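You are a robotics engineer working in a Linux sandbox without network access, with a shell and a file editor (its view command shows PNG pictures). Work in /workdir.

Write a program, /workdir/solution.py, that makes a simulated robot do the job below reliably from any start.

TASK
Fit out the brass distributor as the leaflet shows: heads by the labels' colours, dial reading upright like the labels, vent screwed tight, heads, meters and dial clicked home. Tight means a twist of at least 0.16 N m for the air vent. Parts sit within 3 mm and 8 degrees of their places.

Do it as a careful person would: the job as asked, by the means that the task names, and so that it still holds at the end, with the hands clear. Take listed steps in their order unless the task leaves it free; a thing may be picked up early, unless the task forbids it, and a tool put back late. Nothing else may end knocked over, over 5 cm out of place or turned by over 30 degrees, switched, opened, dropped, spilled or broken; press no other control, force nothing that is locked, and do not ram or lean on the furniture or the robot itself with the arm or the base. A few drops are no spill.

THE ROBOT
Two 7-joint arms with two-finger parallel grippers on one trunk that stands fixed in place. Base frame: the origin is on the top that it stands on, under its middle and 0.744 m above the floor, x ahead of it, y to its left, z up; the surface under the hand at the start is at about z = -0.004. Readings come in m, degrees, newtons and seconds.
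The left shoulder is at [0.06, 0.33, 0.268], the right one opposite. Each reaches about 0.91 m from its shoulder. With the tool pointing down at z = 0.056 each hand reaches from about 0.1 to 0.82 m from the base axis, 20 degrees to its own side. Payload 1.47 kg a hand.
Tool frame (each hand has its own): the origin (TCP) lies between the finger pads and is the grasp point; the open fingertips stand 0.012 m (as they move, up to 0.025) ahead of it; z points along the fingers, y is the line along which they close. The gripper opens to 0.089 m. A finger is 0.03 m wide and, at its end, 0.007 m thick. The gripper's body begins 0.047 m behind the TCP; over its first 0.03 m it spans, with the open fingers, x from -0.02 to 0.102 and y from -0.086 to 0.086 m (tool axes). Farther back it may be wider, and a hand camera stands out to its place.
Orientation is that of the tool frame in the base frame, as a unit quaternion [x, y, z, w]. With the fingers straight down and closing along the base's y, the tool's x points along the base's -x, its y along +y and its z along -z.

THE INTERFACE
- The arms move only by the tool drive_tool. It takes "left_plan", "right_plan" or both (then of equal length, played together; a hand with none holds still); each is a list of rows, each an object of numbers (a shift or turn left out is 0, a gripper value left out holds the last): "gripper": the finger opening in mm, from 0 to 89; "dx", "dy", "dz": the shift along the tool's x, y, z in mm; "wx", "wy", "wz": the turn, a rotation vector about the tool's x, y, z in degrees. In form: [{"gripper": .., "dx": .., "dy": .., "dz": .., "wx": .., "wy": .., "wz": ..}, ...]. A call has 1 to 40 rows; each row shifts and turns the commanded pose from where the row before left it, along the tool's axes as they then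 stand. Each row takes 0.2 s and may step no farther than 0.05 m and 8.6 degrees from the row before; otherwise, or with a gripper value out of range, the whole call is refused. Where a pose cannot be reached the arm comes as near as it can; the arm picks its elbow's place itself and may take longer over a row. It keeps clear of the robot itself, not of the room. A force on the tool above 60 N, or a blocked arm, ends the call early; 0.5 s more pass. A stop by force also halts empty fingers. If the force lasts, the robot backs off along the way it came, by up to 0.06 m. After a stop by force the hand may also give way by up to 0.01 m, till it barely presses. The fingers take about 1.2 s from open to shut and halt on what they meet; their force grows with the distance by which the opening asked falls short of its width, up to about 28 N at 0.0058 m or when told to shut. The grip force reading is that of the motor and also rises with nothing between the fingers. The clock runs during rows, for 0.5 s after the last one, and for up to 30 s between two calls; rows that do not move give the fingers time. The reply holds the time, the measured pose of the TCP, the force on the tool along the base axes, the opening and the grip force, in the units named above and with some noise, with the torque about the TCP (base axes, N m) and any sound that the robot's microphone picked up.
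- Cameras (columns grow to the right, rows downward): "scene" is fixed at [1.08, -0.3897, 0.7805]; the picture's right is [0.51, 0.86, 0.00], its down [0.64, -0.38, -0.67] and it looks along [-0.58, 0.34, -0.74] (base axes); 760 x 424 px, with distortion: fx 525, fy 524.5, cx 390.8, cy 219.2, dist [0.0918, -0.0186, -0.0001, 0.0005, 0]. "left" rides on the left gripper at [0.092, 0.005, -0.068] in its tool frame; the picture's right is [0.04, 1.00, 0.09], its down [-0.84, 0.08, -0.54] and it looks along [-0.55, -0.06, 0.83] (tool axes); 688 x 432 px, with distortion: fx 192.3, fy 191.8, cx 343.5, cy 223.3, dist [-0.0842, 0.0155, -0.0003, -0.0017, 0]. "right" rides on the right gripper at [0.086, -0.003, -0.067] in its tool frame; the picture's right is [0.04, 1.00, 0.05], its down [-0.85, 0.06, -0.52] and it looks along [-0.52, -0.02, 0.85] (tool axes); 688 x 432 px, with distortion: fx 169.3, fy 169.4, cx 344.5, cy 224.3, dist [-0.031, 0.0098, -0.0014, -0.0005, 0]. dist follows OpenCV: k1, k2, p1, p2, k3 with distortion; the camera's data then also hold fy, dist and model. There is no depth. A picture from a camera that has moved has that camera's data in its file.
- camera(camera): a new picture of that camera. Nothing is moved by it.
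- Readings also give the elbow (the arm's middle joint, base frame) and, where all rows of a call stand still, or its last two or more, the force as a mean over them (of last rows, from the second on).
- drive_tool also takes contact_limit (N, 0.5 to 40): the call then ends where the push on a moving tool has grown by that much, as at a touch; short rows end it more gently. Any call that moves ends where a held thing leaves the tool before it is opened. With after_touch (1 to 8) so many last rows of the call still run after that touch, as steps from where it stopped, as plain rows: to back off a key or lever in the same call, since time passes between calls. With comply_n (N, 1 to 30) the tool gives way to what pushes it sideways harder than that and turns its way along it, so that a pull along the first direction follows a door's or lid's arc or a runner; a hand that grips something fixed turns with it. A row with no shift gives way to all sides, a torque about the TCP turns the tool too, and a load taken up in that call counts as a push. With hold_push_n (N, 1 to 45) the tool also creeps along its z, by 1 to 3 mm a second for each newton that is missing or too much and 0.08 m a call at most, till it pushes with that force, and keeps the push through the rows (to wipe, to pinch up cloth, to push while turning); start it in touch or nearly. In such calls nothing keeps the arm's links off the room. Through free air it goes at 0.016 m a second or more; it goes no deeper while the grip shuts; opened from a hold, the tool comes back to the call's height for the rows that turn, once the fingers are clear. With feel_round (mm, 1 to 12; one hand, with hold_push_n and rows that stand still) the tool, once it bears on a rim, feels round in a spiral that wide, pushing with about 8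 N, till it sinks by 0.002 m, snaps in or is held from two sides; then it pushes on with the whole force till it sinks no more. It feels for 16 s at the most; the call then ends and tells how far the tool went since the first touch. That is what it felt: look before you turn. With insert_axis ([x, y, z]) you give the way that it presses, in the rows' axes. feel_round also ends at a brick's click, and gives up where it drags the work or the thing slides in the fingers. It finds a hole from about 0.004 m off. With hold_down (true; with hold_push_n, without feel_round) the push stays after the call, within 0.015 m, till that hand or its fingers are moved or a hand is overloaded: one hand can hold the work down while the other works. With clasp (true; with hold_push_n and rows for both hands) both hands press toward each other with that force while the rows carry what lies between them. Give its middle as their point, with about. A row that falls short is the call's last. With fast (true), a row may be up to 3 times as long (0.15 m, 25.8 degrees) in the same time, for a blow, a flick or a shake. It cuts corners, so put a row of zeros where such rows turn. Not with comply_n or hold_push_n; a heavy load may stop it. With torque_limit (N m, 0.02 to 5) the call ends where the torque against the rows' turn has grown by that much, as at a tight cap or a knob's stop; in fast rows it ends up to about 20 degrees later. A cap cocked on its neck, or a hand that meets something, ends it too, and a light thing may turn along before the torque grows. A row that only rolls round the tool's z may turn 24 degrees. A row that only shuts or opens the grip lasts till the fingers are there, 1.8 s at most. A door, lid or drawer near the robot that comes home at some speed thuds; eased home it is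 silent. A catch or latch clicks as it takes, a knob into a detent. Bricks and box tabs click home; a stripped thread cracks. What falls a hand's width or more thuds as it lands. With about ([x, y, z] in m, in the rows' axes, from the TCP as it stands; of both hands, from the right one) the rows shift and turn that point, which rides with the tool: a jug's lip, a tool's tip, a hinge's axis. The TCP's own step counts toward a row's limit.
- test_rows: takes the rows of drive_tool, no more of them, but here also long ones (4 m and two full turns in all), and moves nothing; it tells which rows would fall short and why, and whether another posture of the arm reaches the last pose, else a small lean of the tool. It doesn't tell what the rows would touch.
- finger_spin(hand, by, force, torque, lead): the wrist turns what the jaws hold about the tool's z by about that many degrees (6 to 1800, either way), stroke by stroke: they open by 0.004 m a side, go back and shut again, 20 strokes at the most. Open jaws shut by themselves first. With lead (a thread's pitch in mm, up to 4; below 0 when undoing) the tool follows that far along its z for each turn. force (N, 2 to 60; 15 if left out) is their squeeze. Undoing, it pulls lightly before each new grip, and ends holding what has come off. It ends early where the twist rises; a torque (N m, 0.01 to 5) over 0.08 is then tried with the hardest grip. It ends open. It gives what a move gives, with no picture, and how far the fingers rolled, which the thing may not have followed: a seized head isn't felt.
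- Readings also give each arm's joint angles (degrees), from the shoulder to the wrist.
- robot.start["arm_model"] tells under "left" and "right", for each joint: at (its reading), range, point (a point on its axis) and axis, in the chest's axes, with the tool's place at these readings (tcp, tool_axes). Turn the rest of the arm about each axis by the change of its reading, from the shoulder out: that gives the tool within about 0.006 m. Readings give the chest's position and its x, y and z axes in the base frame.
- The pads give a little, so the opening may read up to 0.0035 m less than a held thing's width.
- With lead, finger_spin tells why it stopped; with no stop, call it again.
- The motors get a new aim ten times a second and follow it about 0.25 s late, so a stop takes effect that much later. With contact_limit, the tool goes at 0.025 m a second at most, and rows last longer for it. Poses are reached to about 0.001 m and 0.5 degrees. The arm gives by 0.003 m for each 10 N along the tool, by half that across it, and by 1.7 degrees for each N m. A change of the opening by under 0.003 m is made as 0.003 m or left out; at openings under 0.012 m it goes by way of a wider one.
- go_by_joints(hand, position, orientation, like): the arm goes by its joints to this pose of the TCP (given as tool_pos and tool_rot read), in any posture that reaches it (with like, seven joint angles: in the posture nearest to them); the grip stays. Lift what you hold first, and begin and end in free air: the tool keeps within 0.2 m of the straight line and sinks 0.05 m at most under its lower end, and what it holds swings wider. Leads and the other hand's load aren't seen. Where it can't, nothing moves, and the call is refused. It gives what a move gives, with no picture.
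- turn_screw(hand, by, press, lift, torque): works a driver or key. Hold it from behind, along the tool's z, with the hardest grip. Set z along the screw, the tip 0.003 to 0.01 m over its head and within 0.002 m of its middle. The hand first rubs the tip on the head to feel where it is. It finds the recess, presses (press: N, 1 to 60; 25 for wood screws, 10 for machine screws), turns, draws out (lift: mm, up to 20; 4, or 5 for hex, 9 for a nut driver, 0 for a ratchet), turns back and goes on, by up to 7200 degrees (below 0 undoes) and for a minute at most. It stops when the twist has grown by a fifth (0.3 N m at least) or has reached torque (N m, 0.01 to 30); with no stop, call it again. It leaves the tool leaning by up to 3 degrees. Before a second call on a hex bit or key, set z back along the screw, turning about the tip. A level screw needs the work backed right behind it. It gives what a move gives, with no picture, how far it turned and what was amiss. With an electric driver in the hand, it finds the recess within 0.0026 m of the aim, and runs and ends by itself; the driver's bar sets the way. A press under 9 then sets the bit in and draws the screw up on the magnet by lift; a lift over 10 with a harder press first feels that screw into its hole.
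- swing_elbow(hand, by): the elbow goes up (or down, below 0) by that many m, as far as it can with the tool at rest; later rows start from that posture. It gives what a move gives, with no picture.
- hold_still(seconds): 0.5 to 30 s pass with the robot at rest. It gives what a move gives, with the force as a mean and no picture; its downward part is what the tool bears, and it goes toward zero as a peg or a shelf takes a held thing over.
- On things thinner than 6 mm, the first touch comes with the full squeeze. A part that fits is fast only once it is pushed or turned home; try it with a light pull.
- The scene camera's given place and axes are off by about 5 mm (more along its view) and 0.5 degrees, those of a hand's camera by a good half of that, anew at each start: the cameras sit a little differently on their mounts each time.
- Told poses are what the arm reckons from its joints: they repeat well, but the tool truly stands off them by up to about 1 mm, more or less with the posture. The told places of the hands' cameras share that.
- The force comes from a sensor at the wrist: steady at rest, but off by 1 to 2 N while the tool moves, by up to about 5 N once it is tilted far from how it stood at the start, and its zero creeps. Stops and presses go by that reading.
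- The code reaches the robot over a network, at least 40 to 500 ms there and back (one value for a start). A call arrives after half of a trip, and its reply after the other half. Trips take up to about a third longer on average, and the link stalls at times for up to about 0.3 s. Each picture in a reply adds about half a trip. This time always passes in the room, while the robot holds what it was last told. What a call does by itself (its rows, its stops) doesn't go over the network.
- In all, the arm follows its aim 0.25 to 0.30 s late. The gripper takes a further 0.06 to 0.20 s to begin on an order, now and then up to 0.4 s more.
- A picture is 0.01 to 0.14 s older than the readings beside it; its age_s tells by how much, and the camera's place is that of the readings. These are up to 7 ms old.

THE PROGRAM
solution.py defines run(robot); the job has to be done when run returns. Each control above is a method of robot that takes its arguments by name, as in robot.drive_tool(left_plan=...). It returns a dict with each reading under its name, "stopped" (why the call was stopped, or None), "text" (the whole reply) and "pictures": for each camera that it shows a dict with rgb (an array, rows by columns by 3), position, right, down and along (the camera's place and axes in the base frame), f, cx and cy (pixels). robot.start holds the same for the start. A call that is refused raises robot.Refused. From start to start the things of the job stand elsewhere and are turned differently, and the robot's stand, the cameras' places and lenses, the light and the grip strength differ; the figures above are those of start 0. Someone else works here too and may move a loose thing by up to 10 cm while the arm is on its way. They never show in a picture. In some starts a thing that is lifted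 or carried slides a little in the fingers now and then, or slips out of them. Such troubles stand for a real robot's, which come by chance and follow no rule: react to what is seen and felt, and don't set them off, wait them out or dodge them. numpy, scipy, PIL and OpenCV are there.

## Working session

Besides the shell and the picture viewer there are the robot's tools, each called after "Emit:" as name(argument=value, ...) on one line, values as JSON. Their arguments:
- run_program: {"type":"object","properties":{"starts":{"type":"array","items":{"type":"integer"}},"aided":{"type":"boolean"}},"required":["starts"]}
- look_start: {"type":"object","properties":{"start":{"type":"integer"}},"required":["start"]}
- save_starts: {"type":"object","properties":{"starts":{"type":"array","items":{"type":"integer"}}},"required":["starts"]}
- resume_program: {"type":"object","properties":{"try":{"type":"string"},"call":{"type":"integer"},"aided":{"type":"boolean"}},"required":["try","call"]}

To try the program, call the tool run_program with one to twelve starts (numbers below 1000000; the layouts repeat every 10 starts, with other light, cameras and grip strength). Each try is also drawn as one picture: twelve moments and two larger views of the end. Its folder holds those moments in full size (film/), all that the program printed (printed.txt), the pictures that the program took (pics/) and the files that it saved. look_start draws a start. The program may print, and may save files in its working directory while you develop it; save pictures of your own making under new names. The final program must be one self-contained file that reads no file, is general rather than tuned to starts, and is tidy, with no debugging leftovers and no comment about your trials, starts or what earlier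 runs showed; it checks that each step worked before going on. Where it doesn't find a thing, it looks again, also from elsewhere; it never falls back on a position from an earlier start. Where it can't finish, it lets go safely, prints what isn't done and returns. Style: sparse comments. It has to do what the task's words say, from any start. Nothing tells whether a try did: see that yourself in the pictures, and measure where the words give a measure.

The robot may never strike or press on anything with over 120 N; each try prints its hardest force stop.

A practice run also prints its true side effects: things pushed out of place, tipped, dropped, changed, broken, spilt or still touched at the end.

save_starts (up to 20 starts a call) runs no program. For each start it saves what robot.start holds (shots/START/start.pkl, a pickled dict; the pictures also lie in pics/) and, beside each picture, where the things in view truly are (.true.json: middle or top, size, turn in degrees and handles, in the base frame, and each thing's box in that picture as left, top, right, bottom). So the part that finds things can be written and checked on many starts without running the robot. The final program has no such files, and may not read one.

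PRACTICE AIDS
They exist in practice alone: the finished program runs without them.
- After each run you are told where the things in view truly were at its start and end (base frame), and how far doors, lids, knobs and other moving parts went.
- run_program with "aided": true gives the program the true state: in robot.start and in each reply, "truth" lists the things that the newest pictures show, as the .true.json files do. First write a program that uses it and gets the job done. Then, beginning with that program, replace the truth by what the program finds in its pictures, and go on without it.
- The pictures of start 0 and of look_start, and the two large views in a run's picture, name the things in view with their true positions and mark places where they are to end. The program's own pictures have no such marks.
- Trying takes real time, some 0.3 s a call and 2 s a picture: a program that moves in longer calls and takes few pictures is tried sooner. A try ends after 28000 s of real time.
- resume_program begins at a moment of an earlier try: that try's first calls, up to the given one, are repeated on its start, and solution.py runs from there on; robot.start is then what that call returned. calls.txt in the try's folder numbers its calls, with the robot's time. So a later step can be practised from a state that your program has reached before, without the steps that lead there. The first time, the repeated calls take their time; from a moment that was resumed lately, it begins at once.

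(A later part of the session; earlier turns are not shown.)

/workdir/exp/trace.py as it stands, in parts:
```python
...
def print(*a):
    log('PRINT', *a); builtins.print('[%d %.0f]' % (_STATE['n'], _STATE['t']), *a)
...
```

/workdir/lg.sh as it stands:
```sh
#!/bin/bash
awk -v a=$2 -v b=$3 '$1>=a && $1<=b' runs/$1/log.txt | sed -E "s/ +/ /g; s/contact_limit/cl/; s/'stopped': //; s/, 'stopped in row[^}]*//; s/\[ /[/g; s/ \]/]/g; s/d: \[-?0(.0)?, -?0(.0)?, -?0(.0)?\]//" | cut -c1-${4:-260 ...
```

```bash
cd /workdir && grep -E "TRACK|PRINT" runs/012_start6/log.txt | sed -E 's/ +/ /g' | cut -c1-140; echo; grep -E "PRINT" runs/012_start38/log.txt runs/012_start33/log.txt runs/012_start44/log.txt runs/012_start47/log.txt| grep -v "free way" | sed -E 's/ +/ /g' | cut -c6-140 | uniq
```

```text
 95 171.1 TRACK None [487.56 39.87 1.11] -166.59 DERR [-0. -0.2 1.3] 0.4
 107 298.9 TRACK None [495.61 30.03 1.11] -174.57 DERR [0. 0. 1.3] 0.4
 125 334.4 TRACK None [495.62 30.37 1.11] -174.69 DERR [0.1 0.4 1.3] 0.3
 133 347.8 TRACK None [495.75 30.09 1.11] -174.7 DERR [0.2 0.1 1.3] 0.3
 163 409.9 PRINT flow meter: the arm finds no free way
 169 416.3 PRINT flow meter: the arm finds no free way
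 175 424.6 PRINT flow meter: the arm finds no free way
 181 431.5 PRINT flow meter: the arm finds no free way
 187 448.8 PRINT flow meter: the arm finds no free way
 266 592.6 TRACK None [495.57 30.15 1.1 ] -174.73 DERR [0. 0.2 1.3] 0.3
 274 606.3 TRACK None [495.72 30.11 1.1 ] -174.72 DERR [0.2 0.1 1.3] 0.3
 337 713.2 TRACK None [495.52 29.74 1.09] -174.81 DERR [-0. -0.3 1.3] 0.2
 345 726.6 TRACK None [495.8 30.1 1.09] -174.7 DERR [0.2 0.1 1.3] 0.3
 357 743.1 PRINT valve insert: the valve insert is no longer where it was
 363 750.4 PRINT valve insert: the valve insert is no longer where it was
 381 775.5 TRACK None [495.99 28.84 1.08] -174.75 DERR [ 0.4 -1.2 1.3] 0.2
 391 792.5 TRACK None [496.24 28.61 1.07] -174.73 DERR [ 0.7 -1.4 1.3] 0.3
 409 816.8 TRACK None [495.92 29.13 1.08] -174.72 DERR [ 0.4 -0.9 1.3] 0.3
 418 833.1 TRACK None [495.85 29.18 1.08] -174.73 DERR [ 0.3 -0.8 1.3] 0.3
 424 841.1 PRINT valve insert: the arm finds no free way
 430 848.3 PRINT valve insert: the arm finds no free way
 436 854.6 PRINT valve insert: the arm finds no free way
 442 868.8 PRINT valve insert: the arm finds no free way
 448 884.7 PRINT valve insert: the arm finds no free way
 454 903.3 PRINT valve insert: the arm finds no free way
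 460 920.6 PRINT valve insert: the arm finds no free way
 528 1057.5 PRINT valve insert: the arm finds no free way
 534 1065.1 PRINT valve insert: the arm finds no free way
 540 1074.9 PRINT valve insert: the arm finds no free way
 582 1136.6 TRACK None [496.12 29.2 1.07] -174.72 DERR [ 0.6 -0.8 1.3] 0.3
 590 1151.3 TRACK None [495.96 29.18 1.07] -174.83 DERR [ 0.4 -0.8 1.3] 0.2
 633 1214.0 TRACK None [495.27 30.47 1.07] -174.64 DERR [-0.3 0.5 1.3] 0.4
 652 1241.0 TRACK None [495.32 30.17 1.07] -174.67 DERR [-0.2 0.2 1.3] 0.3
 693 1296.5 TRACK None [495.81 30.12 1.06] -174.67 DERR [0.2 0.1 1.3] 0.3
 712 1323.1 TRACK None [495.87 30.04 1.06] -174.66 DERR [0.3 0. 1.3] 0.3
 729 1345.1 TRACK None [495.63 29.88 1.06] -174.65 DERR [ 0.1 -0.1 1.3] 0.3
 742 1366.1 TRACK None [495.18 29.97 1.06] -174.68 DERR [-0.4 -0. 1.3] 0.3
 760 1388.7 TRACK None [495.37 29.75 1.06] -174.71 DERR [-0.2 -0.2 1.3] 0.3
 770 1405.3 TRACK None [495.16 30.15 1.06] -174.96 DERR [0.6 0.2 1.3] 0.0
 782 1422.8 TRACK None [495.02 30.26 1.05] -174.94 DERR [0.5 0.3 1.2] 0.1
 785 1428.4 PRINT The distributor is fitted out.

012_start38/log.txt: 33 59.2 PRINT survey: the camera can't be brought there
012_start38/log.txt: 104 219.3 PRINT air vent: the hand stopped on its way up: stopped in row 5 (left hand): the held thing left the to
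012_start38/log.txt: 113 231.7 PRINT air vent: the air vent is no longer where it was
012_start38/log.txt: 455 1000.9 PRINT valve insert: the valve insert has slipped
012_start38/log.txt: 464 1012.4 PRINT valve insert: the valve insert is no longer where it was
012_start38/log.txt: 716 1477.0 PRINT Not done: red valve head, green valve head, blue valve head, temperature dial, hands clear
012_start33/log.txt: 152 373.7 PRINT flow meter: the arm stopped short: stopped (right hand): the held thing left the tool; the command
012_start33/log.txt: 161 385.2 PRINT flow meter: the flow meter is no longer where it was
012_start33/log.txt: 605 1128.5 PRINT blue valve head: the arm stopped short: stopped (left hand): the held thing left the tool; the co
012_start33/log.txt: 614 1140.5 PRINT blue valve head: the blue valve head is no longer where it was
012_start33/log.txt: 655 1201.7 PRINT blue valve head: none is to be seen
012_start33/log.txt: 698 1267.3 PRINT blue valve head: none is to be seen
012_start33/log.txt: 748 1350.4 PRINT blue valve head: the blue valve head is no longer where it was
012_start33/log.txt: 796 1430.3 PRINT blue valve head: the blue valve head is no longer where it was
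012_start33/log.txt: 835 1483.3 PRINT blue valve head: none is to be seen
012_start33/log.txt: 877 1554.8 PRINT blue valve head: none is to be seen
012_start33/log.txt: 919 1628.7 PRINT blue valve head: the camera can't be brought there
012_start33/log.txt: 961 1702.0 PRINT blue valve head: none is to be seen
012_start33/log.txt:1003 1770.4 PRINT blue valve head: none is to be seen
012_start33/log.txt:1053 1850.6 PRINT blue valve head: the blue valve head is no longer where it was
012_start33/log.txt:1102 1932.3 PRINT blue valve head: the blue valve head is no longer where it was
012_start33/log.txt:1141 1990.8 PRINT blue valve head: none is to be seen
012_start33/log.txt:1183 2060.2 PRINT blue valve head: none is to be seen
012_start33/log.txt:1225 2128.9 PRINT blue valve head: none is to be seen
012_start33/log.txt:1267 2197.2 PRINT blue valve head: none is to be seen
012_start33/log.txt:1308 2258.4 PRINT blue valve head: none is to be seen
012_start33/log.txt:1311 2269.5 PRINT Not done: blue valve head, temperature dial
012_start44/log.txt: 658 1117.4 PRINT The distributor is fitted out.
012_start47/log.txt: 677 1250.5 PRINT The distributor is fitted out.
```

```bash
cd /workdir && ./lg.sh 012_start6 84 108 420; echo; ./lg.sh 012_start33 588 616 300; echo; ./lg.sh 012_start33 144 154 300;  ./lg.sh 012_start38 98 106 300; ./lg.sh 012_start38 448 457 300
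```

```text
 84 157.6 go l {q: [10, 26, 1, 108, -1, 46, -64], dq: 0} [606.7 232.7 79.1] F [0.3, 0.2, 0.2] gap 79.6 
 85 158.4 dt l {} [606.7 232.8 79.] F [0.3, 0.3, -0.1] gap 79.6 
 86 158.4 cam left
 86 158.4 APPROACH cost 1.02 w 30.38 lean 0 moved [0.01 -0.05 -0.02] 0.79 ERR [0.7 0.6 1.4] tilt 1/0
 87 160.2 dt l {, g: 44} [606.7 232.8 79.] F [0.2, 0.1, -0.1] gap 44.5 
 88 162.7 dt l {cl: 3.0, d: [0.4, 0.6, 34.5]} [605.9 232.6 44.8] F [-0.5, 0.1, -0.1] gap 44.5 
 89 164.3 dt l {cl: 3.0, d: [0.2, -0.6, 5.3]} [606.8 232.7 39.1] F [-0.4, 0.1, -0.3] gap 44.5 
 90 165.9 dt l {, g: 0} [606.8 232.8 39.6] F [-0.4, 0.2, -0.5] gap 29.5 
 91 167.5 dt l {d: [-0.2, -0.6, -50.0]} [606.2 232.4 90.4] F [-0.2, 0.7, -1.3] gap 29.5 
 92 168.7 go l {q: [9, 20, 2, 103, -1, 57, -64], dq: 0} [606.8 232.4 160.5] F [-0.2, 0.3, -1.3] gap 29.5 
 93 170.3 go l {q: [47, 14, -1, 120, -1, 46, -30], dq: 0} [404.9 -30.6 111.8] F [0.2, 0.5, -1.1] gap 29.5 
 94 171.1 dt l {} [405.4 -30.3 112.1] F [0.2, 0.3, -1.2] gap 29.5 
 95 171.1 cam left
 95 171.1 HELD air vent ERR [0.6 -0.5 1.9] tilt 1/0
 95 171.1 TRACK None [487.56 39.87 1.11] -166.59 DERR [-0. -0.2 1.3] 0.4
 96 173.1 dt l {cl: 3.0, d: [-0.4, 0.6, 18.9]} [405.2 -29.3 92.8] F [-0.1, 0.3, -1.0] gap 29.5 
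 97 175.0 dt l {cl: 3.0, d: [0.6, 0.6, 18.1]} [405.2 -29. 87.1] F [0.5, -0.3, -2.4] gap 29.5 {'stopped in row 7 (left hand): TOUCH'}
 97 175.0 BRING air vent [-0.34 -0.91 -1.06] 
 98 176.5 dt l {cl: 6.0, d: [-0.0, 0.2, 10.5]} [405.5 -29.8 87.1] F [-0.5, 0.3, -0.2] gap 29.5 {'stopped in row 4 (left hand): TOUCH'}
 99 177.9 dt l {cl: 2.5, d: [0.0, 3.5, -0.0]} [405.4 -29.7 87.1] F [0.6, 0.4, -0.2] gap 29.5 {'stopped in row 4 (left hand): TOUCH'}
 100 179.3 dt l {cl: 2.5, d: [0.1, -3.6, 0.0]} [405.5 -29.8 87.1] F [-0.4, 0.0, 0.0] gap 29.5 {'stopped in row 5 (left hand): TOUCH'}
 101 180.2 dt l {d: [-0.1, 0.0, -0.0]} [405.5 -29.8 87.1] F [-0.8, 0.2, 0.2] gap 29.5 
 101 180.2 ENGAGE air vent [-0.44 -0.07 -1.06] 
 102 245.1 finger_spin l {by: 1000, force: 20, torque: 0.24, lead: 1.5} [405. -28.9 81.9] F [-0.4, 0.2, -0.7] gap 44.8 {'fingers rolled': 1000.0, 'strokes': 7}
 103 294.0 finger_spin l {by: 1000, force: 20, torque: 0.24, lead: 1.5} [404.3 -28.6 79.9] F [-0.5, 0.2, -0.7] gap 45.2 {'the twist at the wrist rose to the torque asked for', 'fingers rolled': 423.0, 'strokes': 5}
 103 294.0 SECURE air vent [0.35 -1.29 -8.15] 
 104 295.2 dt l {, g: 39} [404.3 -28.6 79.8] F [-0.3, 0.0, -0.9] gap 39.2 
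 105 297.1 dt l {d: [0.3, -1.3, -60.0]} [404.1 -28.9 140.2] F [-0.8, -0.3, -0.4] gap 39.2 
 105 297.1 LETGO air vent 
 106 298.9 dt l {, g: 80} [403.8 -28.6 139.9] F [-0.8, 0.1, -0.8] gap 79.6 
 107 298.9 cam left
 107 298.9 TRACK None [495.61 30.03 1.11] -174.57 DERR [0. 0. 1.3] 0.4
 107 298.9 ONSEAT True air vent 0.61 [0.2 -0.13 -7.48] 0 ERR [0.3 -0.7 2.4] tilt 1/1
 107 298.9 CONFIRM True air vent True
 108 316.3 go l {q: [38, 26, 1, 101, -1, 52, -21], dq: 1} [503.2 -29.8 114.3] F [-0.4, 0.2, -1.0] gap 79.6 

 588 1097.2 dt l {, g: 80} [532.9 4.7 140.8] F [-0.5, -0.5, -0.5] gap 79.6 
 589 1097.2 cam left
 589 1097.2 TRACK None [502.85 -33.61 0.16] -171.05 DERR [-0.2 0.4 0.5] -0.0
 589 1097.2 ONSEAT True green valve head 0.63 [0.14 0.07 -18.72] 0 ERR [-0.6 -0. -0.1] tilt 0/1
 589 1097.2 CONFIRM True green valve head True
 590 1102.3 go l {q: [12, 40, -4, 85, -15, 40, -131], dq: 0} [750.5 265. 112.9] F [-0.7, -0.6, -0.7] gap 79.6 
 591 1103.2 dt l {} [750.3 265. 112.9] F [-0.7, -0.5, -0.4] gap 79.6 
 592 1103.2 cam left
 593 1108.1 go l {q: [10, 20, -5, 117, -20, 29, 52], dq: 1} [639.9 301.9 118.7] F [-0.5, -0.3, -0.5] gap 79.6 
 594 1109.0 dt l {} [640.1 301.9 118.8] F [-0.3, -0.3, -0.1] gap 79.6 
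 595 1109.0 cam left
 595 1109.0 INSPECT blue valve head 0.75 [746.42 262.42 10.9] ERR [0.4 0.4 1.9] tilt 94/90
 596 1114.6 go l {q: [19, 41, -13, 98, -39, 18, -108], dq: 2} [741.4 259.6 61.7] F [-0.5, -0.1, -0.2] gap 79.6 
 597 1115.5 dt l {} [741.2 259.6 61.5] F [-0.5, -0.2, -0.2] gap 79.6 
 598 1115.5 cam left
 598 1115.5 APPROACH cost 2.16 w 37.53 lean 59 moved [-0.2 -0.04 -0.07] 0.63 ERR [0.2 0.4 1.8] tilt 94/90
 599 1117.4 dt l {, g: 52} [741.2 259.6 61.6] F [-0.6, -0.3, -0.4] gap 51.6 
 600 1120.0 dt l {cl: 3.0, d: [19.5, 0.1, 28.7]} [740.8 259.6 26.6] F [-0.6, -0.3, -0.2] gap 51.6 
 601 1121.5 dt l {cl: 3.0, d: [2.5, 0.0, 3.9]} [740.7 259.7 22.7] F [-0.5, -0.5, 0.0] gap 51.6 
 602 1123.2 dt l {, g: 0} [740.7 259.6 22.8] F [-0.6, -0.5, 0.2] gap 37.2 
 603 1125.0 dt l {d: [-27.8, 0.1, -41.6]} [740.6 259.7 72.8] F [-0.5, -0.2, -0.8] gap 37.2 
 604 1125.0 go_by_joints REFUSED it found no way there; nothing moved {'position': array([0.64, 0.28, 0.1]), 'like': array([30.16, 32.63, -8.97, 108.93, -71.64, 59.02, 137.49])}
 605 1128.5 go l {q: [23, 36, -10, 104, -55, 38, 12], dq: 3} [676.8 265.9 58.8] F [-0.5, -0.8, -0.4] gap 0.0 {'stopped (left hand): the held thing left the tool', 'heard': 'thud', 'stopped (left hand)': 'the held thing left the tool; the commanded pose is now the measured one'}
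 605 1128.5 PRINT blue valve head: the arm stopped short: stopped (left hand): the held thing left the tool; the commanded pose is now the measured one
 606 1130.0 dt l {} [676.4 265.7 58.8] F [-0.6, -0.2, -0.3] gap 0.0 
 607 1131.7 dt l {d: [-4.7, -25.2, -30.7]} [676.7 265.9 99.] F [-0.5, -0.4, -0.6] gap 0.0 
 608 1134.2 dt l {, g: 80} [676.7 265.8 98.9] F [-0.5, -0.4, -0.5] gap 80.0 
 609 1136.6 go l {q: [11, 24, -2, 105, -23, 56, -67], dq: 0} [605.6 306.2 115.9] F [-0.4, -0.5, -0.2] gap 80.0 
 610 1137.5 dt l {} [605.8 306.1 115.7] F [-0.5, -0.5, -0.4] gap 80.0 
 611 1137.5 cam left
 612 1139.6 go l {q: [2, 27, 0, 99, 0, 54, -28], dq: 0} [638.6 312.7 118.9] F [-0.5, -0.4, -0.2] gap 80.0 
 613 1140.5 dt l {} [638.3 312.6 119.] F [-0.4, -0.4, -0.3] gap 80.0 
 614 1140.5 cam left
 614 1140.5 PRINT blue valve head: the blue valve head is no longer where it was
 615 1143.0 go l {q: [18, -24, -55, 128, -18, 67, 29], dq: 2} [352. 604.7 235.6] F [-0.4, -0.6, -0.4] gap 80.0 
 616 1143.9 dt l {} [352.2 604.5 235.7] F [-0.4, -0.5, -0.2] gap 80.0 

 144 360.9 go r {q: [11, 0, -2, 142, -1, 37, 144], dq: 2} [455.9 -273.9 91.7] F [-0.3, -0.6, 0.4] gap 79.6 
 145 361.9 dt r {} [455.9 -273.7 91.6] F [-0.4, -0.4, 0.3] gap 79.6 
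 146 361.9 cam right
 146 361.9 APPROACH cost 1.04 w 14.68 lean 0 moved [0.06 -0.09 -0.01] 0.75 ERR [0.1 0.7 1.1] tilt 0/0
 147 364.2 dt r {, g: 29} [455.9 -273.7 91.6] F [-0.4, -0.5, 0.3] gap 28.1 
 148 366.7 dt r {cl: 3.0, d: [-0.3, 0.6, 35.1]} [455.6 -273.1 56.4] F [-0.6, -0.2, 0.3] gap 28.1 
 149 368.5 dt r {cl: 3.0, d: [-0.2, -0.3, 4.9]} [456.1 -273.1 52.1] F [-0.5, -0.4, 0.5] gap 28.1 
 150 370.2 dt r {, g: 0} [455.9 -273.1 51.] F [-0.6, -0.4, 0.2] gap 14.9 
 151 371.9 dt r {d: [-0.1, -0.4, -50.0]} [456.2 -273.1 101.3] F [-0.5, -0.4, -0.1] gap 14.9 
 152 373.7 go r {q: [20, 22, 1, 105, 0, 54, 149], dq: 14} [579.3 -136.6 131.] F [-0.6, 1.7, 0.1] gap 0.0 {'stopped (right hand): the held thing left the tool', 'stopped (right hand)': 'the held thing left the tool; the commanded pose is now the measured one'}
 152 373.7 PRINT flow meter: the arm stopped short: stopped (right hand): the held thing left the tool; the commanded pose is now the measured one
 153 375.2 dt r {} [578.8 -139.7 131.7] F [-0.5, -0.4, 0.0] gap 0.0 
 154 376.8 dt r {d: [0.1, -0.1, -40.0]} [577.9 -140.1 171.4] F [-0.5, -0.5, -0.1] gap 0.0 
 98 208.3 dt l {} [333.4 292.5 77.] F [-2.4, 0.6, 0.1] gap 79.9 
 99 208.3 cam left
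 99 208.3 APPROACH cost 3.02 w 30.16 lean 59 moved [-0.04 -0.02 -0.17] 0.72 ERR [0.3 -0.1 1.] tilt 90/90
 100 211.0 dt l {, g: 44} [333.4 292.5 77.] F [-2.4, 0.6, 0.0] gap 44.0 
 101 213.7 dt l {cl: 3.0, d: [17.6, -7.2, 29.8]} [332.5 292.1 41.6] F [-2.3, 0.7, 0.1] gap 44.0 
 102 215.6 dt l {cl: 3.0, d: [1.8, -1.5, 4.4]} [333.7 292.4 36.4] F [-2.1, 1.0, -0.1] gap 44.0 
 103 217.5 dt l {, g: 0} [333.7 292.4 36.4] F [-2.2, 0.9, 0.0] gap 30.0 
 104 219.3 dt l {d: [-24.8, 10.2, -42.2]} [333.7 292.5 84.1] F [-2.0, 0.7, -0.2] gap 0.0 {'stopped in row 5 (left hand): the held thing left the tool'}
 104 219.3 PRINT air vent: the hand stopped on its way up: stopped in row 5 (left hand): the held thing left the tool; the commanded pose is now the measured one
 105 221.0 dt l {} [333.6 292.5 84.] F [-2.0, 0.7, -0.4] gap 0.0 
 106 222.7 dt l {d: [-19.8, 8.4, -33.7]} [333.8 292.3 123.7] F [-2.3, 1.1, -0.5] gap 0.0 
 448 988.8 go r {q: [16, 23, 2, 111, 0, 46, 34], dq: 2} [572. -158.6 89.2] F [0.1, 0.1, 0.4] gap 79.9 
 449 989.9 dt r {} [572.2 -157.4 89.1] F [0.2, 0.5, 0.3] gap 79.9 
 450 989.9 cam right
 450 989.9 APPROACH cost 2.92 w 19.81 lean 0 moved [-0.05 -0.03 -0.01] 0.54 ERR [0.1 -0.6 1.6] tilt 1/0
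 451 992.4 dt r {, g: 34} [572.2 -157.5 89.] F [0.2, 0.2, 0.3] gap 34.0 
 452 995.1 dt r {cl: 3.0, d: [-0.1, 1.0, 34.9]} [571.7 -158.5 53.9] F [0.4, 0.2, 0.3] gap 34.0 
 453 997.0 dt r {cl: 3.0, d: [0.2, -0.5, 4.8]} [572.5 -157.5 49.2] F [0.5, 0.4, 0.3] gap 34.0 
 454 998.9 dt r {, g: 0} [572.5 -157.5 49.1] F [0.6, 0.4, 0.3] gap 19.6 
 455 1000.9 dt r {d: [0.1, -0.7, -50.0]} [571.6 -158.2 99.4] F [0.4, -0.1, 0.1] gap 15.5 
 455 1000.9 PRINT valve insert: the valve insert has slipped
 456 1001.5 dt r {} [571.6 -158.2 99.1] F [0.4, 0.1, 0.2] gap 0.0 {'stopped in row 1 (right hand): the held thing left the tool'}
 457 1003.2 dt r {d: [0.1, -0.6, -40.0]} [570.9 -158.3 139.5] F [0.2, 0.1, 0.2] gap 0.0 
```

```bash
cd /workdir && for r in runs/010_start* runs/012_start*; do echo "== $r"; grep -E "finger_spin|BRING air|ENGAGE air" $r/log.txt | sed -E 's/ +/ /g; s/\{by.*lead: 1.5\}//' | cut -c1-330; grep TRACK $r/log.txt | head -2 | sed -E 's/ +/ /g'; done
```

```text
== runs/010_start0
 122 202.0 BRING air vent [ 0.19 -0.37 -2.3 ] 
 126 206.8 ENGAGE air vent [ 0.19 -0.37 -2.3 ] 
 127 270.2 finger_spin l  [ 557.3 -152.7 88.1] F [-0.1, 0.0, 0.2] gap 44.8 {'fingers rolled': 950.0, 'strokes': 6}
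 128 307.0 finger_spin l  [ 556.8 -152.4 88. ] F [0.2, 0.0, 0.1] gap 44.8 {'stopped': 'the twist at the wrist rose to the torque asked for', 'fingers rolled': 275.0, 'strokes': 4}
 120 198.1 TRACK True [494.99 -67.69 4.57] -81.03 DERR [-0.9 -0.7 0.3] -0.0
 132 311.9 TRACK True [494.34 -67.59 4.57] -81.35 DERR [-1.6 -0.6 0.3] -0.4
== runs/010_start1
== runs/010_start22
 98 159.4 BRING air vent [-0.18 -0.39 -2.22] 
 102 164.9 ENGAGE air vent [-0.28 -0.09 -1.83] 
 103 227.6 finger_spin l  [377. 20.7 86.9] F [0.1, 0.1, -0.4] gap 45.2 {'fingers rolled': 950.0, 'strokes': 6}
 104 264.1 finger_spin l  [377.5 20.2 86.1] F [0.4, 0.0, -0.3] gap 45.2 {'stopped': 'the twist at the wrist rose to the torque asked for', 'fingers rolled': 275.0, 'strokes': 4}
 96 155.7 TRACK True [471.27 72.31 5.55] -177.83 DERR [-0.2 1.3 0.7] 0.2
 108 268.8 TRACK True [471.07 72.37 5.54] -177.83 DERR [-0.4 0.4 0.7] 0.2
== runs/010_start23
 98 174.9 BRING air vent [ 0.24 -0.3 -1.84] 
 102 180.0 ENGAGE air vent [ 0.23 -0.37 -1.84] 
 103 243.8 finger_spin l  [ 412.9 -100. 84.2] F [-0.1, 0.5, -0.4] gap 47.3 {'fingers rolled': 940.0, 'strokes': 6}
 104 300.9 finger_spin l  [ 414.2 -100.1 82. ] F [-0.1, 0.5, -0.3] gap 47.6 {'stopped': 'the twist at the wrist rose to the torque asked for', 'fingers rolled': 441.0, 'strokes': 6}
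 96 170.7 TRACK True [502.66 -34.63 -0.17] -171.07 DERR [-0.3 -0.7 0.2] -0.1
 108 306.0 TRACK True [502.63 -35.23 -0.17] -171.11 DERR [-0.4 -1.3 0.2] -0.1
== runs/010_start4
 75 141.4 BRING air vent [ 0.2 0.15 -1.83] 
 79 147.3 ENGAGE air vent [ 0.6 0.07 -1.73] 
 80 211.6 finger_spin l  [404.8 85. 93.1] F [0.1, 0.3, -0.1] gap 48.0 {'fingers rolled': 1000.0, 'strokes': 7}
 81 240.5 finger_spin l  [404.9 86.1 91. ] F [-0.1, 0.2, -0.4] gap 47.7 {'stopped': 'the twist at the wrist rose to the torque asked for', 'fingers rolled': 251.0, 'strokes': 4}
 73 137.3 TRACK True [496.88 21.34 8.38] 117.96 DERR [-0.2 0.4 1.1] -0.0
 85 245.3 TRACK True [496.67 21.61 8.38] 118.1 DERR [-0.4 0.6 1.1] 0.1
== runs/010_start5
== runs/010_start6
 98 170.3 BRING air vent [-0.28 0.32 -1.32] 
 102 175.0 ENGAGE air vent [-0.06 -0.04 -1.22] 
 103 240.2 finger_spin l  [405.6 -30.3 83. ] F [-0.1, 0.2, -0.3] gap 45.2 {'fingers rolled': 960.0, 'strokes': 6}
 104 288.5 finger_spin l  [404.1 -29.8 81.1] F [-0.3, 0.0, -0.3] gap 45.2 {'stopped': 'the twist at the wrist rose to the torque asked for', 'fingers rolled': 478.0, 'strokes': 5}
 96 166.6 TRACK True [487.42 39.77 1.24] -166.48 DERR [-0.2 -0.3 1.5] 0.5
 108 293.1 TRACK True [487. 40.29 1.24] -166.75 DERR [0.4 0.2 1.5] 0.2
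== runs/010_start7
 98 176.9 BRING air vent [-0.3 0.09 -2.47] 
 102 181.7 ENGAGE air vent [-0.19 0.02 -2.47] 
 103 246.8 finger_spin l  [372.9 -7.5 83.4] F [0.6, 0.1, -0.1] gap 47.2 {'fingers rolled': 940.0, 'strokes': 6}
 104 283.6 finger_spin l  [373.3 -7. 83.3] F [0.4, -0.4, -0.2] gap 47.2 {'stopped': 'the twist at the wrist rose to the torque asked for', 'fingers rolled': 278.0, 'strokes': 4}
 95 171.5 TRACK True [472.54 45.52 0.3 ] -179.21 DERR [-1. -0.6 0.9] -0.2
 108 288.5 TRACK True [474.28 47.2 0.3 ] -179.91 DERR [-0.2 -0.9 0.9] 0.1
== runs/010_start8
 122 196.7 BRING air vent [-0.09 0.21 -0.62] 
 126 201.1 ENGAGE air vent [-0. 0.32 -0.72] 
 127 257.1 finger_spin r  [357.8 53.3 85.1] F [0.4, 0.2, -0.2] gap 45.2 {'fingers rolled': 1000.0, 'strokes': 6}
 128 316.7 finger_spin r  [357.5 53.5 82. ] F [0.1, 0.3, -0.6] gap 44.7 {'stopped': 'the twist at the wrist rose to the torque asked for', 'fingers rolled': 609.0, 'strokes': 6}
 120 193.0 TRACK True [456. 94. 1.69] 175.01 DERR [ 0. -0. -0.4] 0.0
 132 321.3 TRACK True [455.76 93.69 1.69] 175.09 DERR [-0.2 -0.3 -0.4] 0.1
== runs/010_start9
 105 174.8 BRING air vent [ 0.11 -0.47 -1.35] 
 109 180.2 ENGAGE air vent [ 0.26 -0.18 -1.93] 
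 110 245.3 finger_spin l  [ 357.8 -123. 91.6] F [0.1, 0.3, 0.1] gap 47.3 {'fingers rolled': 1000.0, 'strokes': 7}
 111 293.6 finger_spin l  [ 357.3 -123.2 89. ] F [0.2, 0.3, -0.1] gap 46.8 {'stopped': 'the twist at the wrist rose to the torque asked for', 'fingers rolled': 409.0, 'strokes': 6}
 103 171.0 TRACK True [ 466.85 -122.07 6.56] 153.57 DERR [-1.2 -0.1 0.5] -0.4
 115 298.4 TRACK True [ 467.03 -121.66 6.56] 153.63 DERR [-1. 0.3 0.5] -0.4
== runs/012_start1
== runs/012_start33
 100 186.3 BRING air vent [-0.46 -0.22 -0.48] 
 104 192.4 ENGAGE air vent [ 0.01 -0.05 -1.63] 
 105 248.1 finger_spin l  [414.2 -99.6 83.5] F [-0.1, -0.2, -0.2] gap 47.2 {'fingers rolled': 1000.0, 'strokes': 6}
 106 286.3 finger_spin l  [412.9 -99.3 82. ] F [0.0, -0.3, -0.3] gap 47.2 {'stopped': 'the twist at the wrist rose to the torque asked for', 'fingers rolled': 359.0, 'strokes': 4}
 98 182.2 TRACK None [503.12 -34.65 0.19] -170.98 DERR [ 0.1 -0.6 0.5] 0.0
 110 291.4 TRACK None [503.07 -34.74 0.19] -170.92 DERR [ 0.1 -0.7 0.5] 0.1
== runs/012_start38
 183 364.6 BRING air vent [ 0.46 -0.15 -0.93] 
 187 370.2 ENGAGE air vent [ 0.51 -0.1 -0.83] 
 188 433.7 finger_spin l  [358.1 53.5 83.6] F [-0.2, 0.1, -0.6] gap 44.8 {'fingers rolled': 1000.0, 'strokes': 7}
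 189 483.3 finger_spin l  [358.1 53.7 79.9] F [-0.7, 0.2, -0.4] gap 44.8 {'stopped': 'the twist at the wrist rose to the torque asked for', 'fingers rolled': 607.0, 'strokes': 6}
 181 359.6 TRACK None [456.75 93.7 2.24] 175.03 DERR [ 0.7 -0.3 0.2] 0.0
 193 488.9 TRACK None [456.39 93.27 2.23] 175.0 DERR [ 0.4 -0.7 0.2] 0.0
== runs/012_start44
 77 137.8 BRING air vent [ 0.71 -0.14 -2.31] 
 81 142.4 ENGAGE air vent [ 0.71 -0.14 -2.31] 
 82 207.6 finger_spin l  [405.4 85.1 93.4] F [0.0, 0.3, 0.3] gap 48.0 {'fingers rolled': 1000.0, 'strokes': 7}
 83 237.1 finger_spin l  [405.4 85.3 91.2] F [0.0, 0.1, 0.5] gap 47.6 {'stopped': 'the twist at the wrist rose to the torque asked for', 'fingers rolled': 255.0, 'strokes': 4}
 75 133.6 TRACK None [497.6 20.44 8.16] 117.79 DERR [ 0.6 -0.5 0.9] -0.2
 87 242.0 TRACK None [497.27 20.69 8.16] 117.91 DERR [ 0.3 -0.3 0.9] -0.1
== runs/012_start47
 97 182.3 BRING air vent [-0.19 0.32 -1.78] 
 101 187.7 ENGAGE air vent [-0.28 0.32 -1.78] 
 102 251.4 finger_spin l  [373.5 -6.8 83.5] F [-0.1, 0.6, 0.3] gap 47.6 {'fingers rolled': 940.0, 'strokes': 6}
 103 288.4 finger_spin l  [373. -6.8 81.4] F [-0.2, 0.4, 0.5] gap 47.6 {'stopped': 'the twist at the wrist rose to the torque asked for', 'fingers rolled': 278.0, 'strokes': 4}
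 95 177.8 TRACK None [472.32 46.75 0.35] -179.04 DERR [-1.1 0.6 1.1] -0.0
 107 293.6 TRACK None [473.23 46.52 0.35] -178.92 DERR [-0.2 0.4 1.1] 0.1
== runs/012_start5
== runs/012_start6
 97 175.0 BRING air vent [-0.34 -0.91 -1.06] 
 101 180.2 ENGAGE air vent [-0.44 -0.07 -1.06] 
 102 245.1 finger_spin l  [405. -28.9 81.9] F [-0.4, 0.2, -0.7] gap 44.8 {'fingers rolled': 1000.0, 'strokes': 7}
 103 294.0 finger_spin l  [404.3 -28.6 79.9] F [-0.5, 0.2, -0.7] gap 45.2 {'stopped': 'the twist at the wrist rose to the torque asked for', 'fingers rolled': 423.0, 'strokes': 5}
 95 171.1 TRACK None [487.56 39.87 1.11] -166.59 DERR [-0. -0.2 1.3] 0.4
 107 298.9 TRACK None [495.61 30.03 1.11] -174.57 DERR [0. 0. 1.3] 0.4
```

```bash
cd /workdir && export OMP_NUM_THREADS=1 OPENBLAS_NUM_THREADS=1 && grep -l crack runs/*/log.txt; cat exp/t17.py exp/t18.py; cat exp/sub.py; ls shots/5 shots/5/pics; cat src/f_parts.py
```

```text
exec(open('/workdir/exp/lib.py').read())
rng=np.random.default_rng(int(sys.argv[1])); res=collections.defaultdict(list); t0=time.time(); bad=[]
while time.time()-t0<float(sys.argv[2]):
    d='010_start%d'%rng.choice([0,4,7,8,9,22,23]); kind=[VENT,METER,INSERT,HEADS['green'],DIAL][rng.integers(5)]
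    S=[s for s in pickle.load(open('runs/'+d+'/snap.pkl','rb')) if s['held'] and s['held'][0]==kind.name]; n=S[rng.integers(len(S))]['n']
    j,v=job_at(d,n); room=j.room; tilt=rng.choice(kind.rests[1:])
    seat=next(s for s in kind.seats[kind is HEADS['green']:] if not any(p.kind is kind and room.sunk(p,np.array(s)) for p in room.parts))
    spot=room.board.world((rng.uniform(-420,420),rng.uniform(-170,170),0))
    ps,Rs=settled(kind,room,spot[None],rng.uniform(0,360),tilt); p=Part(kind,ps[0],Rs[0][:,2],room.board.size)
    ax=p.world(UP*np.linspace(0,p.shape.length,6)[:,None])
    if any((o.distance(ax)<p.shape.radius*MM).any() for o in [*room.parts,Body(LEAFLET_STAND,room.leaflet.p,room.leaflet.R)]): continue
    if p.middle[2]>room.board.p[2]+0.032: continue
    room.parts.append(p); step=Step(kind,seat); seq=''; first=(d,n,kind.name,p.p.copy(),p.axis.copy()); im=topmap(room,kind.name[:4]+str(tilt),0.003)
    for i in range(6):
        c,h,m,t=j.plan(p,step,j.hands)
        if not np.isfinite(c): seq+='X'; break
        if t is None: seq+='S'; break
        seq+='L' if t else 'U'; T=m.place.R@m.hold.R.T
        if t or p.upright: room.spots_tried.append(m.place.p+T@(p.middle-m.hold.p))
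        p.p,p.R=m.place.p+T@(p.p-m.hold.p),T@p.R
    res[kind.name[:5],int(tilt)].append(seq)
    if seq[-1]!='S':
        cv2.circle(im,(int((first[3][1]+0.6)/0.003),int(first[3][0]/0.003)),22,(0,255,0)); bad.append((first,seq,im))
for k in sorted(res): print(k,dict(collections.Counter(res[k])))
pickle.dump(bad,open('v/bad%s.pkl'%sys.argv[1],'wb'))
exec(open('/workdir/exp/lib.py').read())
for f,s,im in sum([pickle.load(open('v/bad%d.pkl'%i,'rb')) for i in (1,2)],[]):
    d,n,k,pp,ax=f; j,v=job_at(d,n); room=j.room; kind=KN[k]; p=Part(kind,pp,ax,room.board.size)
    seat=next(s for s in kind.seats[kind is HEADS['green']:] if not any(p.kind is kind and room.sunk(p,np.array(s)) for p in room.parts))
    room.parts.append(p); step=Step(kind,seat); seq=''; info=[]
    for i in range(6):
        c,h,m,t=j.plan(p,step,j.hands)
        if not np.isfinite(c): seq+='X'; break
        if t is None: seq+='S'; break
        info.append((h.name,round(m.cost,1),np.round(p.middle*1000),round(heading(p.axis)),[round(move_to_rest(x,p,0).cost,1) for x in j.hands] if 'LLL' in s else ''))
        seq+='L' if t else 'U'; T=m.place.R@m.hold.R.T
        if t or p.upright: room.spots_tried.append(m.place.p+T@(p.middle-m.hold.p))
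        p.p,p.R=m.place.p+T@(p.p-m.hold.p),T@p.R
    if seq not in('LUS','US'): print(d,k,round(angle_between(ax,UP)),s,seq,np.round(room.distributor.local(pp)),np.round(room.leaflet.local(pp)),*(info if len(seq)>4 else ()))
def sub(f,a,b):
    f='/workdir/src/'+f; s=open(f).read(); assert s.count(a)==1,(f,a,s.count(a)); open(f,'w').write(s.replace(a,b))
shots/5:
pics
start.pkl

shots/5/pics:
000_left.json
000_left.png
000_left.true.json
000_right.json
000_right.png
000_right.true.json
000_scene.json
000_scene.png
000_scene.true.json
# ---------------------------------------------------------------- the loose parts

SURE, LIKELY = 0.38, 0.26


class Part(Body):
    def __init__(self, kind, p, axis, size):
        super().__init__(kind.shape, p, swing(UP, axis), size)
        self.kind, self.score, self.views = kind, 0.0, []
        self.fitted = self.handled = False

    axis = property(lambda self: self.R[:, 2])
    upright = property(lambda self: angle_between(self.axis, UP) < 15)
    middle = property(lambda self: self.world(self.shape.middle))

    def ridge(self, side):
        """The part's profile along its upper (1) or lower (-1) side."""
        skyward = unit(self.R[2] * (1, 1, 0)) * (abs(self.axis[2]) < 0.96)
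        return self.world(np.outer(self.shape.r, side * skyward) + np.outer(self.shape.z, UP))

    @property
    def top(self):
        points = self.ridge(1)
        return points[points[:, 2] > points[:, 2].max() - 1.5 * MM].mean(0)

    def painted(self, eye, others=()):
        """Points of the surface that face the eye, and their paints."""
        paints, *columns = (np.repeat(column, 12) for column in zip(*self.shape.dabs))
        z, r, nr, nz = (column[:, None] for column in columns)
        angles = np.arange(len(z)) * (np.pi / 6 + 0.02)
        out = np.column_stack([np.cos(angles), np.sin(angles), 0 * angles])
        points, normals = self.world(out * r + UP * z), (out * nr + UP * nz) @ self.R.T
        rays = unit(eye - points)
        facing_eye = np.sum(normals * rays, 1)
        mirrors_ground = (paints == "steel") & (2 * facing_eye * normals[:, 2] - rays[:, 2] < 0.1)
        keep = np.flatnonzero((facing_eye > 0.45) & ~mirrors_ground)
        for body in (self, *others):
            keep = keep[~body.hides(points[keep], eye)]
        return points[keep], paints[keep]

    def agreement(self, views, ps, Rs, slack, others=(), most=200):
        """How well edges and colours bear out each of many poses near the part's own."""
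        total, seen = 0, 1e-9
        for view in views:
            points, paints = self.painted(view.eye, others)
            for paint in np.unique(paints):
                dabs = points[paints == paint]
                weight = np.sqrt(len(dabs)) / view.pixel_size(self.p)
                dabs = dabs[::4 * len(dabs) // most + 1]
                found, count = view.tally(view.paints(), PAINTS.index(paint), carried(self, dabs, ps, Rs))
                total, seen = total + weight * found / len(dabs), seen + weight * (0.85 * count / len(dabs) + 0.15)
        return edge_agreement(self, views, ps, Rs, slack, others, most) * (0.4 + 0.6 * total / seen)

    def rate(self, views, others=()):
        return float(self.agreement(views, self.p[None], self.R[None], 1, others)[0])

    def fit(self, views, others, freedom, reaches=(1.5, 1, 1)):
        refine(self, views, freedom, reaches, others, self.shape.middle)
        self.views, self.score = list(views), self.rate(views, others)

    def settle_in(self, room, views, others):
        """Fits the part, from a rough pose, to those pictures that show it best."""
        near = best_views(room, views, self.middle, 5, *room.parts)
        self.score = 0.0
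        if near:
            freedom = leeway(3, 1.5, 5 if abs(self.axis[2]) < 0.99 else 1, 10)
            self.fit(near, [room.board, room.distributor, *others], freedom, (2.5, 2, 1.5, 1, 1))
            self.score *= room.plainness(self.middle[None])[0]
            if not self.upright:
                self.p[2] += np.clip((room.ground(self.ridge(-1)) - self.ridge(-1)[:, 2]).max(), 0, 1.5 * MM)

    def overlaps(self, other):
        heights = np.linspace(0.2, 0.8, 4) * self.shape.length
        return (other.distance(self.world(UP * heights[:, None])) < 0.4 * MM * self.shape.radius_at(heights)).any()


def settled(kind, room, spots, yaw, tilt):
    """The poses in which a part comes to rest with its badge over these spots."""
    shape, scale = kind.shape, room.board.size * MM
    heights = np.concatenate([shape.z, np.linspace(0, shape.length, 6)[1:-1]])
    radii = np.concatenate([shape.r, shape.radius_at(heights[len(shape.z):])])
    lying = 0 < tilt < 180
    sides = [(1, 0, 0), (0.6, 0.8, 0), (0.6, -0.8, 0)] if lying else [(0.5, 0, 0), (-0.25, 0.43, 0), (-0.25, -0.43, 0)]
    skin = np.vstack([np.outer(radii, side) + np.outer(heights - kind.badge[1], UP) for side in sides]) * scale
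    leans = np.array([0, -9, 9, -18, 18] if lying else [0])
    Rs = np.array([turn(UP, yaw) @ turn(EY, tilt + lean) for lean in leans])
    points = (skin @ np.swapaxes(Rs, 1, 2))[:, None] + spots[:, None]
    lifts = (room.ground(points) - points[..., 2]).max(2)
    balance = heights[np.argsort((skin[:len(heights)] @ Rs[0].T)[:, 2])[:3]].mean() - kind.badge[1]
    best = (lifts + (Rs[:, 2, 2] * balance * scale + 2e-5 * np.abs(leans))[:, None]).argmin(0)
    badges = spots + UP * lifts[best, np.arange(len(spots)), None]
    return badges - Rs[best, :, 2] * kind.badge[1] * scale, Rs[best]


def best_views(room, views, point, count, *without):
    probes = point + grid((-0.012, 0.012), (-0.012, 0.012))
    views = [view for view in views if room.seen(probes, view, *without).sum() >= 3 and norm(view.eye - point) > 0.085]
    return sorted(views, key=lambda view: view.pixel_size(point))[:count]


def proposals(kind, room, views, spots, tilt, count):
    """Parts at rest over these spots, in the poses that the pictures bear out best."""
    cells, cell_of = np.unique(np.floor(spots[:, :2] / 0.05), axis=0, return_inverse=True)
    poses = []
    for group in (spots[cell_of.ravel() == k] for k in range(len(cells))):
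        near = best_views(room, views, group.mean(0), 4, *room.parts)
        if len(near) < 2:
            continue
        central = norm(group - group.mean(0)).argmin()
        for yaw in range(0, 360, 15) if 0 < tilt < 180 else (0,):
            ps, Rs = settled(kind, room, group, yaw, tilt)
            model = Part(kind, ps[central], UP, room.board.size).at(ps[central], Rs[central])
            scores = model.agreement(near, ps, Rs, 2.5, most=48) * room.plainness(group)
            poses += [(scores[i], ps[i], Rs[i, :, 2]) for i in peaks(scores, ps, 0.01, 2)]
    if not poses:
        return []
    scores, ps, axes = (np.array(column) for column in zip(*poses))
    ends = np.hstack([ps, ps + axes * kind.shape.length * MM])
    return [Part(kind, ps[i], axes[i], room.board.size) for i in peaks(scores, ends, 0.014, count)]


def search(kind, room, views, spots, others, count):
    """The likeliest parts of this kind over these spots, the best first, apart from the other parts."""
    parts = [Part(kind, foot, UP, room.board.size) for foot in room.sockets(kind) if norm((spots - foot)[:, :2]).min() < 0.01]
    spots = spots * (1, 1, 0) + UP * (room.ground(spots) + 0.016)[:, None]
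    for other in others:
        spots = spots[other.distance(spots) > 0.003]
    found, seen = 0, 0
    for view in views:
        weight = (view.pixel_size(spots) < 0.004) / view.pixel_size(spots).clip(0.001)
        paint, shown = view.tally(view.paints(), PAINTS.index(kind.badge[0]), spots[:, None])
        found, seen = found + weight * paint, seen + weight * shown
    spots = spots[found > 0.3 * seen + 30]
    for tilt in kind.rests:
        parts += proposals(kind, room, views, spots, tilt, 4 + 5 * count)
        for part in parts:
            if not part.views:
                part.settle_in(room, views, others)
        chosen = []
        for part in sorted(parts, key=lambda part: -part.score):
            if not any(part.overlaps(other) for other in (*others, *chosen)):
                chosen.append(part)
        if kind.badge[0] == "busy" and sum(part.score > SURE for part in chosen) >= count:
            break
    return chosen


def read_dial(dial, views, others):
    """Turns the model of the dial so that the blue field on its face lies toward its -y, as in the pictures."""
    angles, total = np.radians(np.arange(0, 360, 3)), 0
    around = np.exp(1j * angles)
    for view in views:
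        twin = copy.copy(dial)
        refine(twin, [view], leeway(1.5, 0.1, 0.1, 0), (1.5, 1), others)
        ring = twin.world([np.column_stack([r * around.real, r * around.imag, 0 * angles + dial.shape.length]) for r in (13, 14.5)])
        if view.shows(ring).mean() > 0.97 and angle_between(view.eye - dial.middle, dial.axis) < 62:
            blueness = sample(view.tint((-1, 0, 1)), view.project(ring)).mean(0)
            blueness -= np.median(blueness)
            field = ramp(blueness, 0.35 * blueness.max(), 0.65 * blueness.max())
            if blueness.max() > 0.2 and abs(field @ around) > 0.85 * field.sum():
                total += field @ around / view.pixel_size(dial.p) ** 2
    if total:
        dial.R = dial.R @ turn(UP, np.degrees(np.angle(total)) + 90)
    return bool(total)
```

View /workdir/runs/012_start5/film.png

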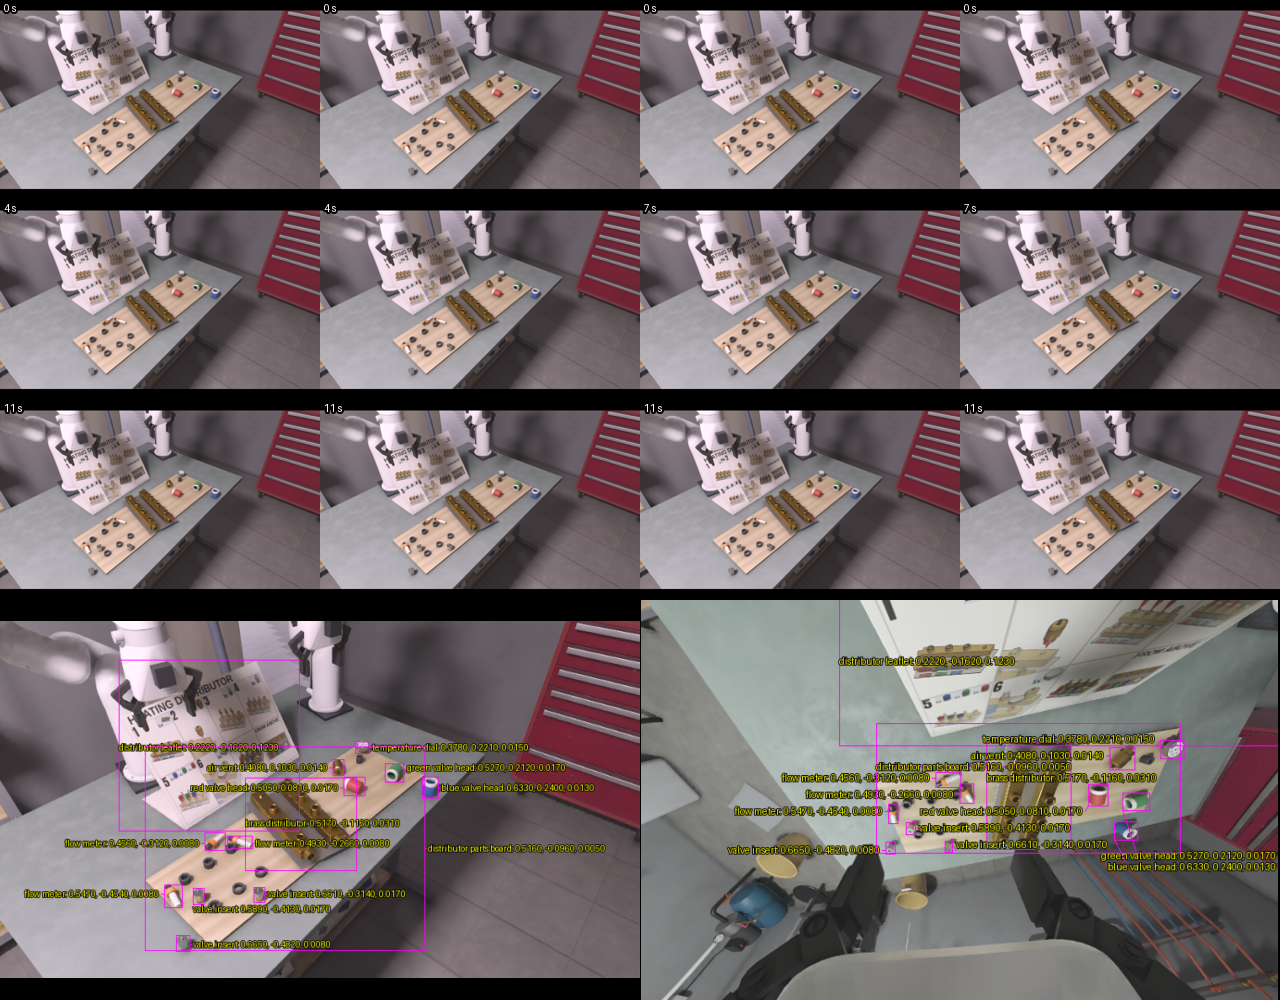

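```bash
cd /workdir && cp -r src exp/src_012 && python3 - <<'E'
import json
T=json.load(open('shots/5/pics/000_scene.true.json'))
for t in (T if isinstance(T,list) else T['things']): print({k:v for k,v in t.items() if k!='box'})
E
ls runs; cat exp/res.py
```

```text
{'name': 'brass distributor', 'centre': [0.517, -0.116, 0.031], 'size': [0.277, 0.155, 0.065], 'yaw': 176.0, 'tilt': 0, 'foot_top_z': [-0.001, 0.064]}
{'name': 'valve insert', 'centre': [0.661, -0.314, 0.017], 'size': [0.02, 0.02, 0.036], 'yaw': -156.0, 'tilt': 0, 'foot_top_z': [-0.001, 0.035]}
{'name': 'valve insert', 'centre': [0.589, -0.413, 0.017], 'size': [0.02, 0.02, 0.036], 'yaw': 61.0, 'tilt': 0, 'foot_top_z': [-0.001, 0.035]}
{'name': 'valve insert', 'centre': [0.665, -0.482, 0.008], 'size': [0.02, 0.02, 0.036], 'yaw': 59.0, 'tilt': 0, 'foot_top_z': [-0.01, 0.026]}
{'name': 'red valve head', 'centre': [0.505, 0.081, 0.017], 'size': [0.036, 0.036, 0.047], 'yaw': -74.0, 'tilt': 90, 'foot_top_z': [-0.005, 0.039]}
{'name': 'flow meter', 'centre': [0.493, -0.266, 0.008], 'size': [0.021, 0.021, 0.058], 'yaw': 92.0, 'tilt': 96, 'foot_top_z': [-0.007, 0.024]}
{'name': 'green valve head', 'centre': [0.527, 0.212, 0.017], 'size': [0.036, 0.036, 0.047], 'yaw': 22.0, 'tilt': 90, 'foot_top_z': [-0.005, 0.039]}
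{'name': 'flow meter', 'centre': [0.456, -0.312, 0.008], 'size': [0.021, 0.021, 0.058], 'yaw': 49.0, 'tilt': 96, 'foot_top_z': [-0.007, 0.024]}
{'name': 'blue valve head', 'centre': [0.633, 0.24, 0.013], 'size': [0.036, 0.036, 0.047], 'yaw': -13.0, 'tilt': 180, 'foot_top_z': [-0.01, 0.037]}
{'name': 'flow meter', 'centre': [0.547, -0.454, 0.008], 'size': [0.021, 0.021, 0.058], 'yaw': -64.0, 'tilt': 96, 'foot_top_z': [-0.007, 0.024]}
{'name': 'air vent', 'centre': [0.408, 0.103, 0.014], 'size': [0.03, 0.03, 0.051], 'yaw': 54.0, 'tilt': 90, 'foot_top_z': [-0.004, 0.032]}
{'name': 'temperature dial', 'centre': [0.378, 0.221, 0.015], 'size': [0.04, 0.04, 0.032], 'yaw': -38.0, 'tilt': 0, 'foot_top_z': [-0.001, 0.031]}
{'name': 'distributor leaflet', 'centre': [0.222, -0.162, 0.123], 'size': [0.42, 0.193, 0.265], 'yaw': 103.0, 'tilt': 0, 'foot_top_z': [-0.01, 0.255]}
{'name': 'distributor parts board', 'centre': [0.516, -0.096, 0.005], 'size': [0.743, 0.244, 0.03], 'yaw': 100.0, 'tilt': 0, 'foot_top_z': [-0.01, 0.02]}
002_start0
003_start0
004_start0
005_start4
005_start6
006_start4
006_start7
007_start1
007_start21
007_start22
007_start23
007_start25
007_start26
007_start27
007_start28
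007_start29
007_start8
008_start9
009_start0
009_start5
010_start0
010_start1
010_start22
010_start23
010_start4
010_start5
010_start6
010_start7
010_start8
010_start9
011_start8
012_start1
012_start33
012_start38
012_start44
012_start47
012_start5
012_start6
def resumed(robot, d, n):
    S = [s for s in pickle.load(open('/workdir/runs/' + d + '/snap.pkl', 'rb')) if s['n'] <= n]
    job = Job(Traced(robot)); room = job.room; s = S[-1]
    room.distributor = Body(DISTRIBUTOR, *s['D']); room.board = Body(BOARD, *s['B']); room.leaflet = Body(LEAFLET, *s['L'])
    KN = {k.name: k for k in KINDS}
    for k, p, R, f, sc in s['parts']:
        q = Part(KN[k], p, UP, room.board.size); q.R, q.fitted, q.score = R, f, sc; room.parts.append(q)
    for h in job.hands:
        t = [x for x in S if x['name'] == h.name][-1]; h.mount[:] = t['mount']; h.wood = t['wood']
    return job
```

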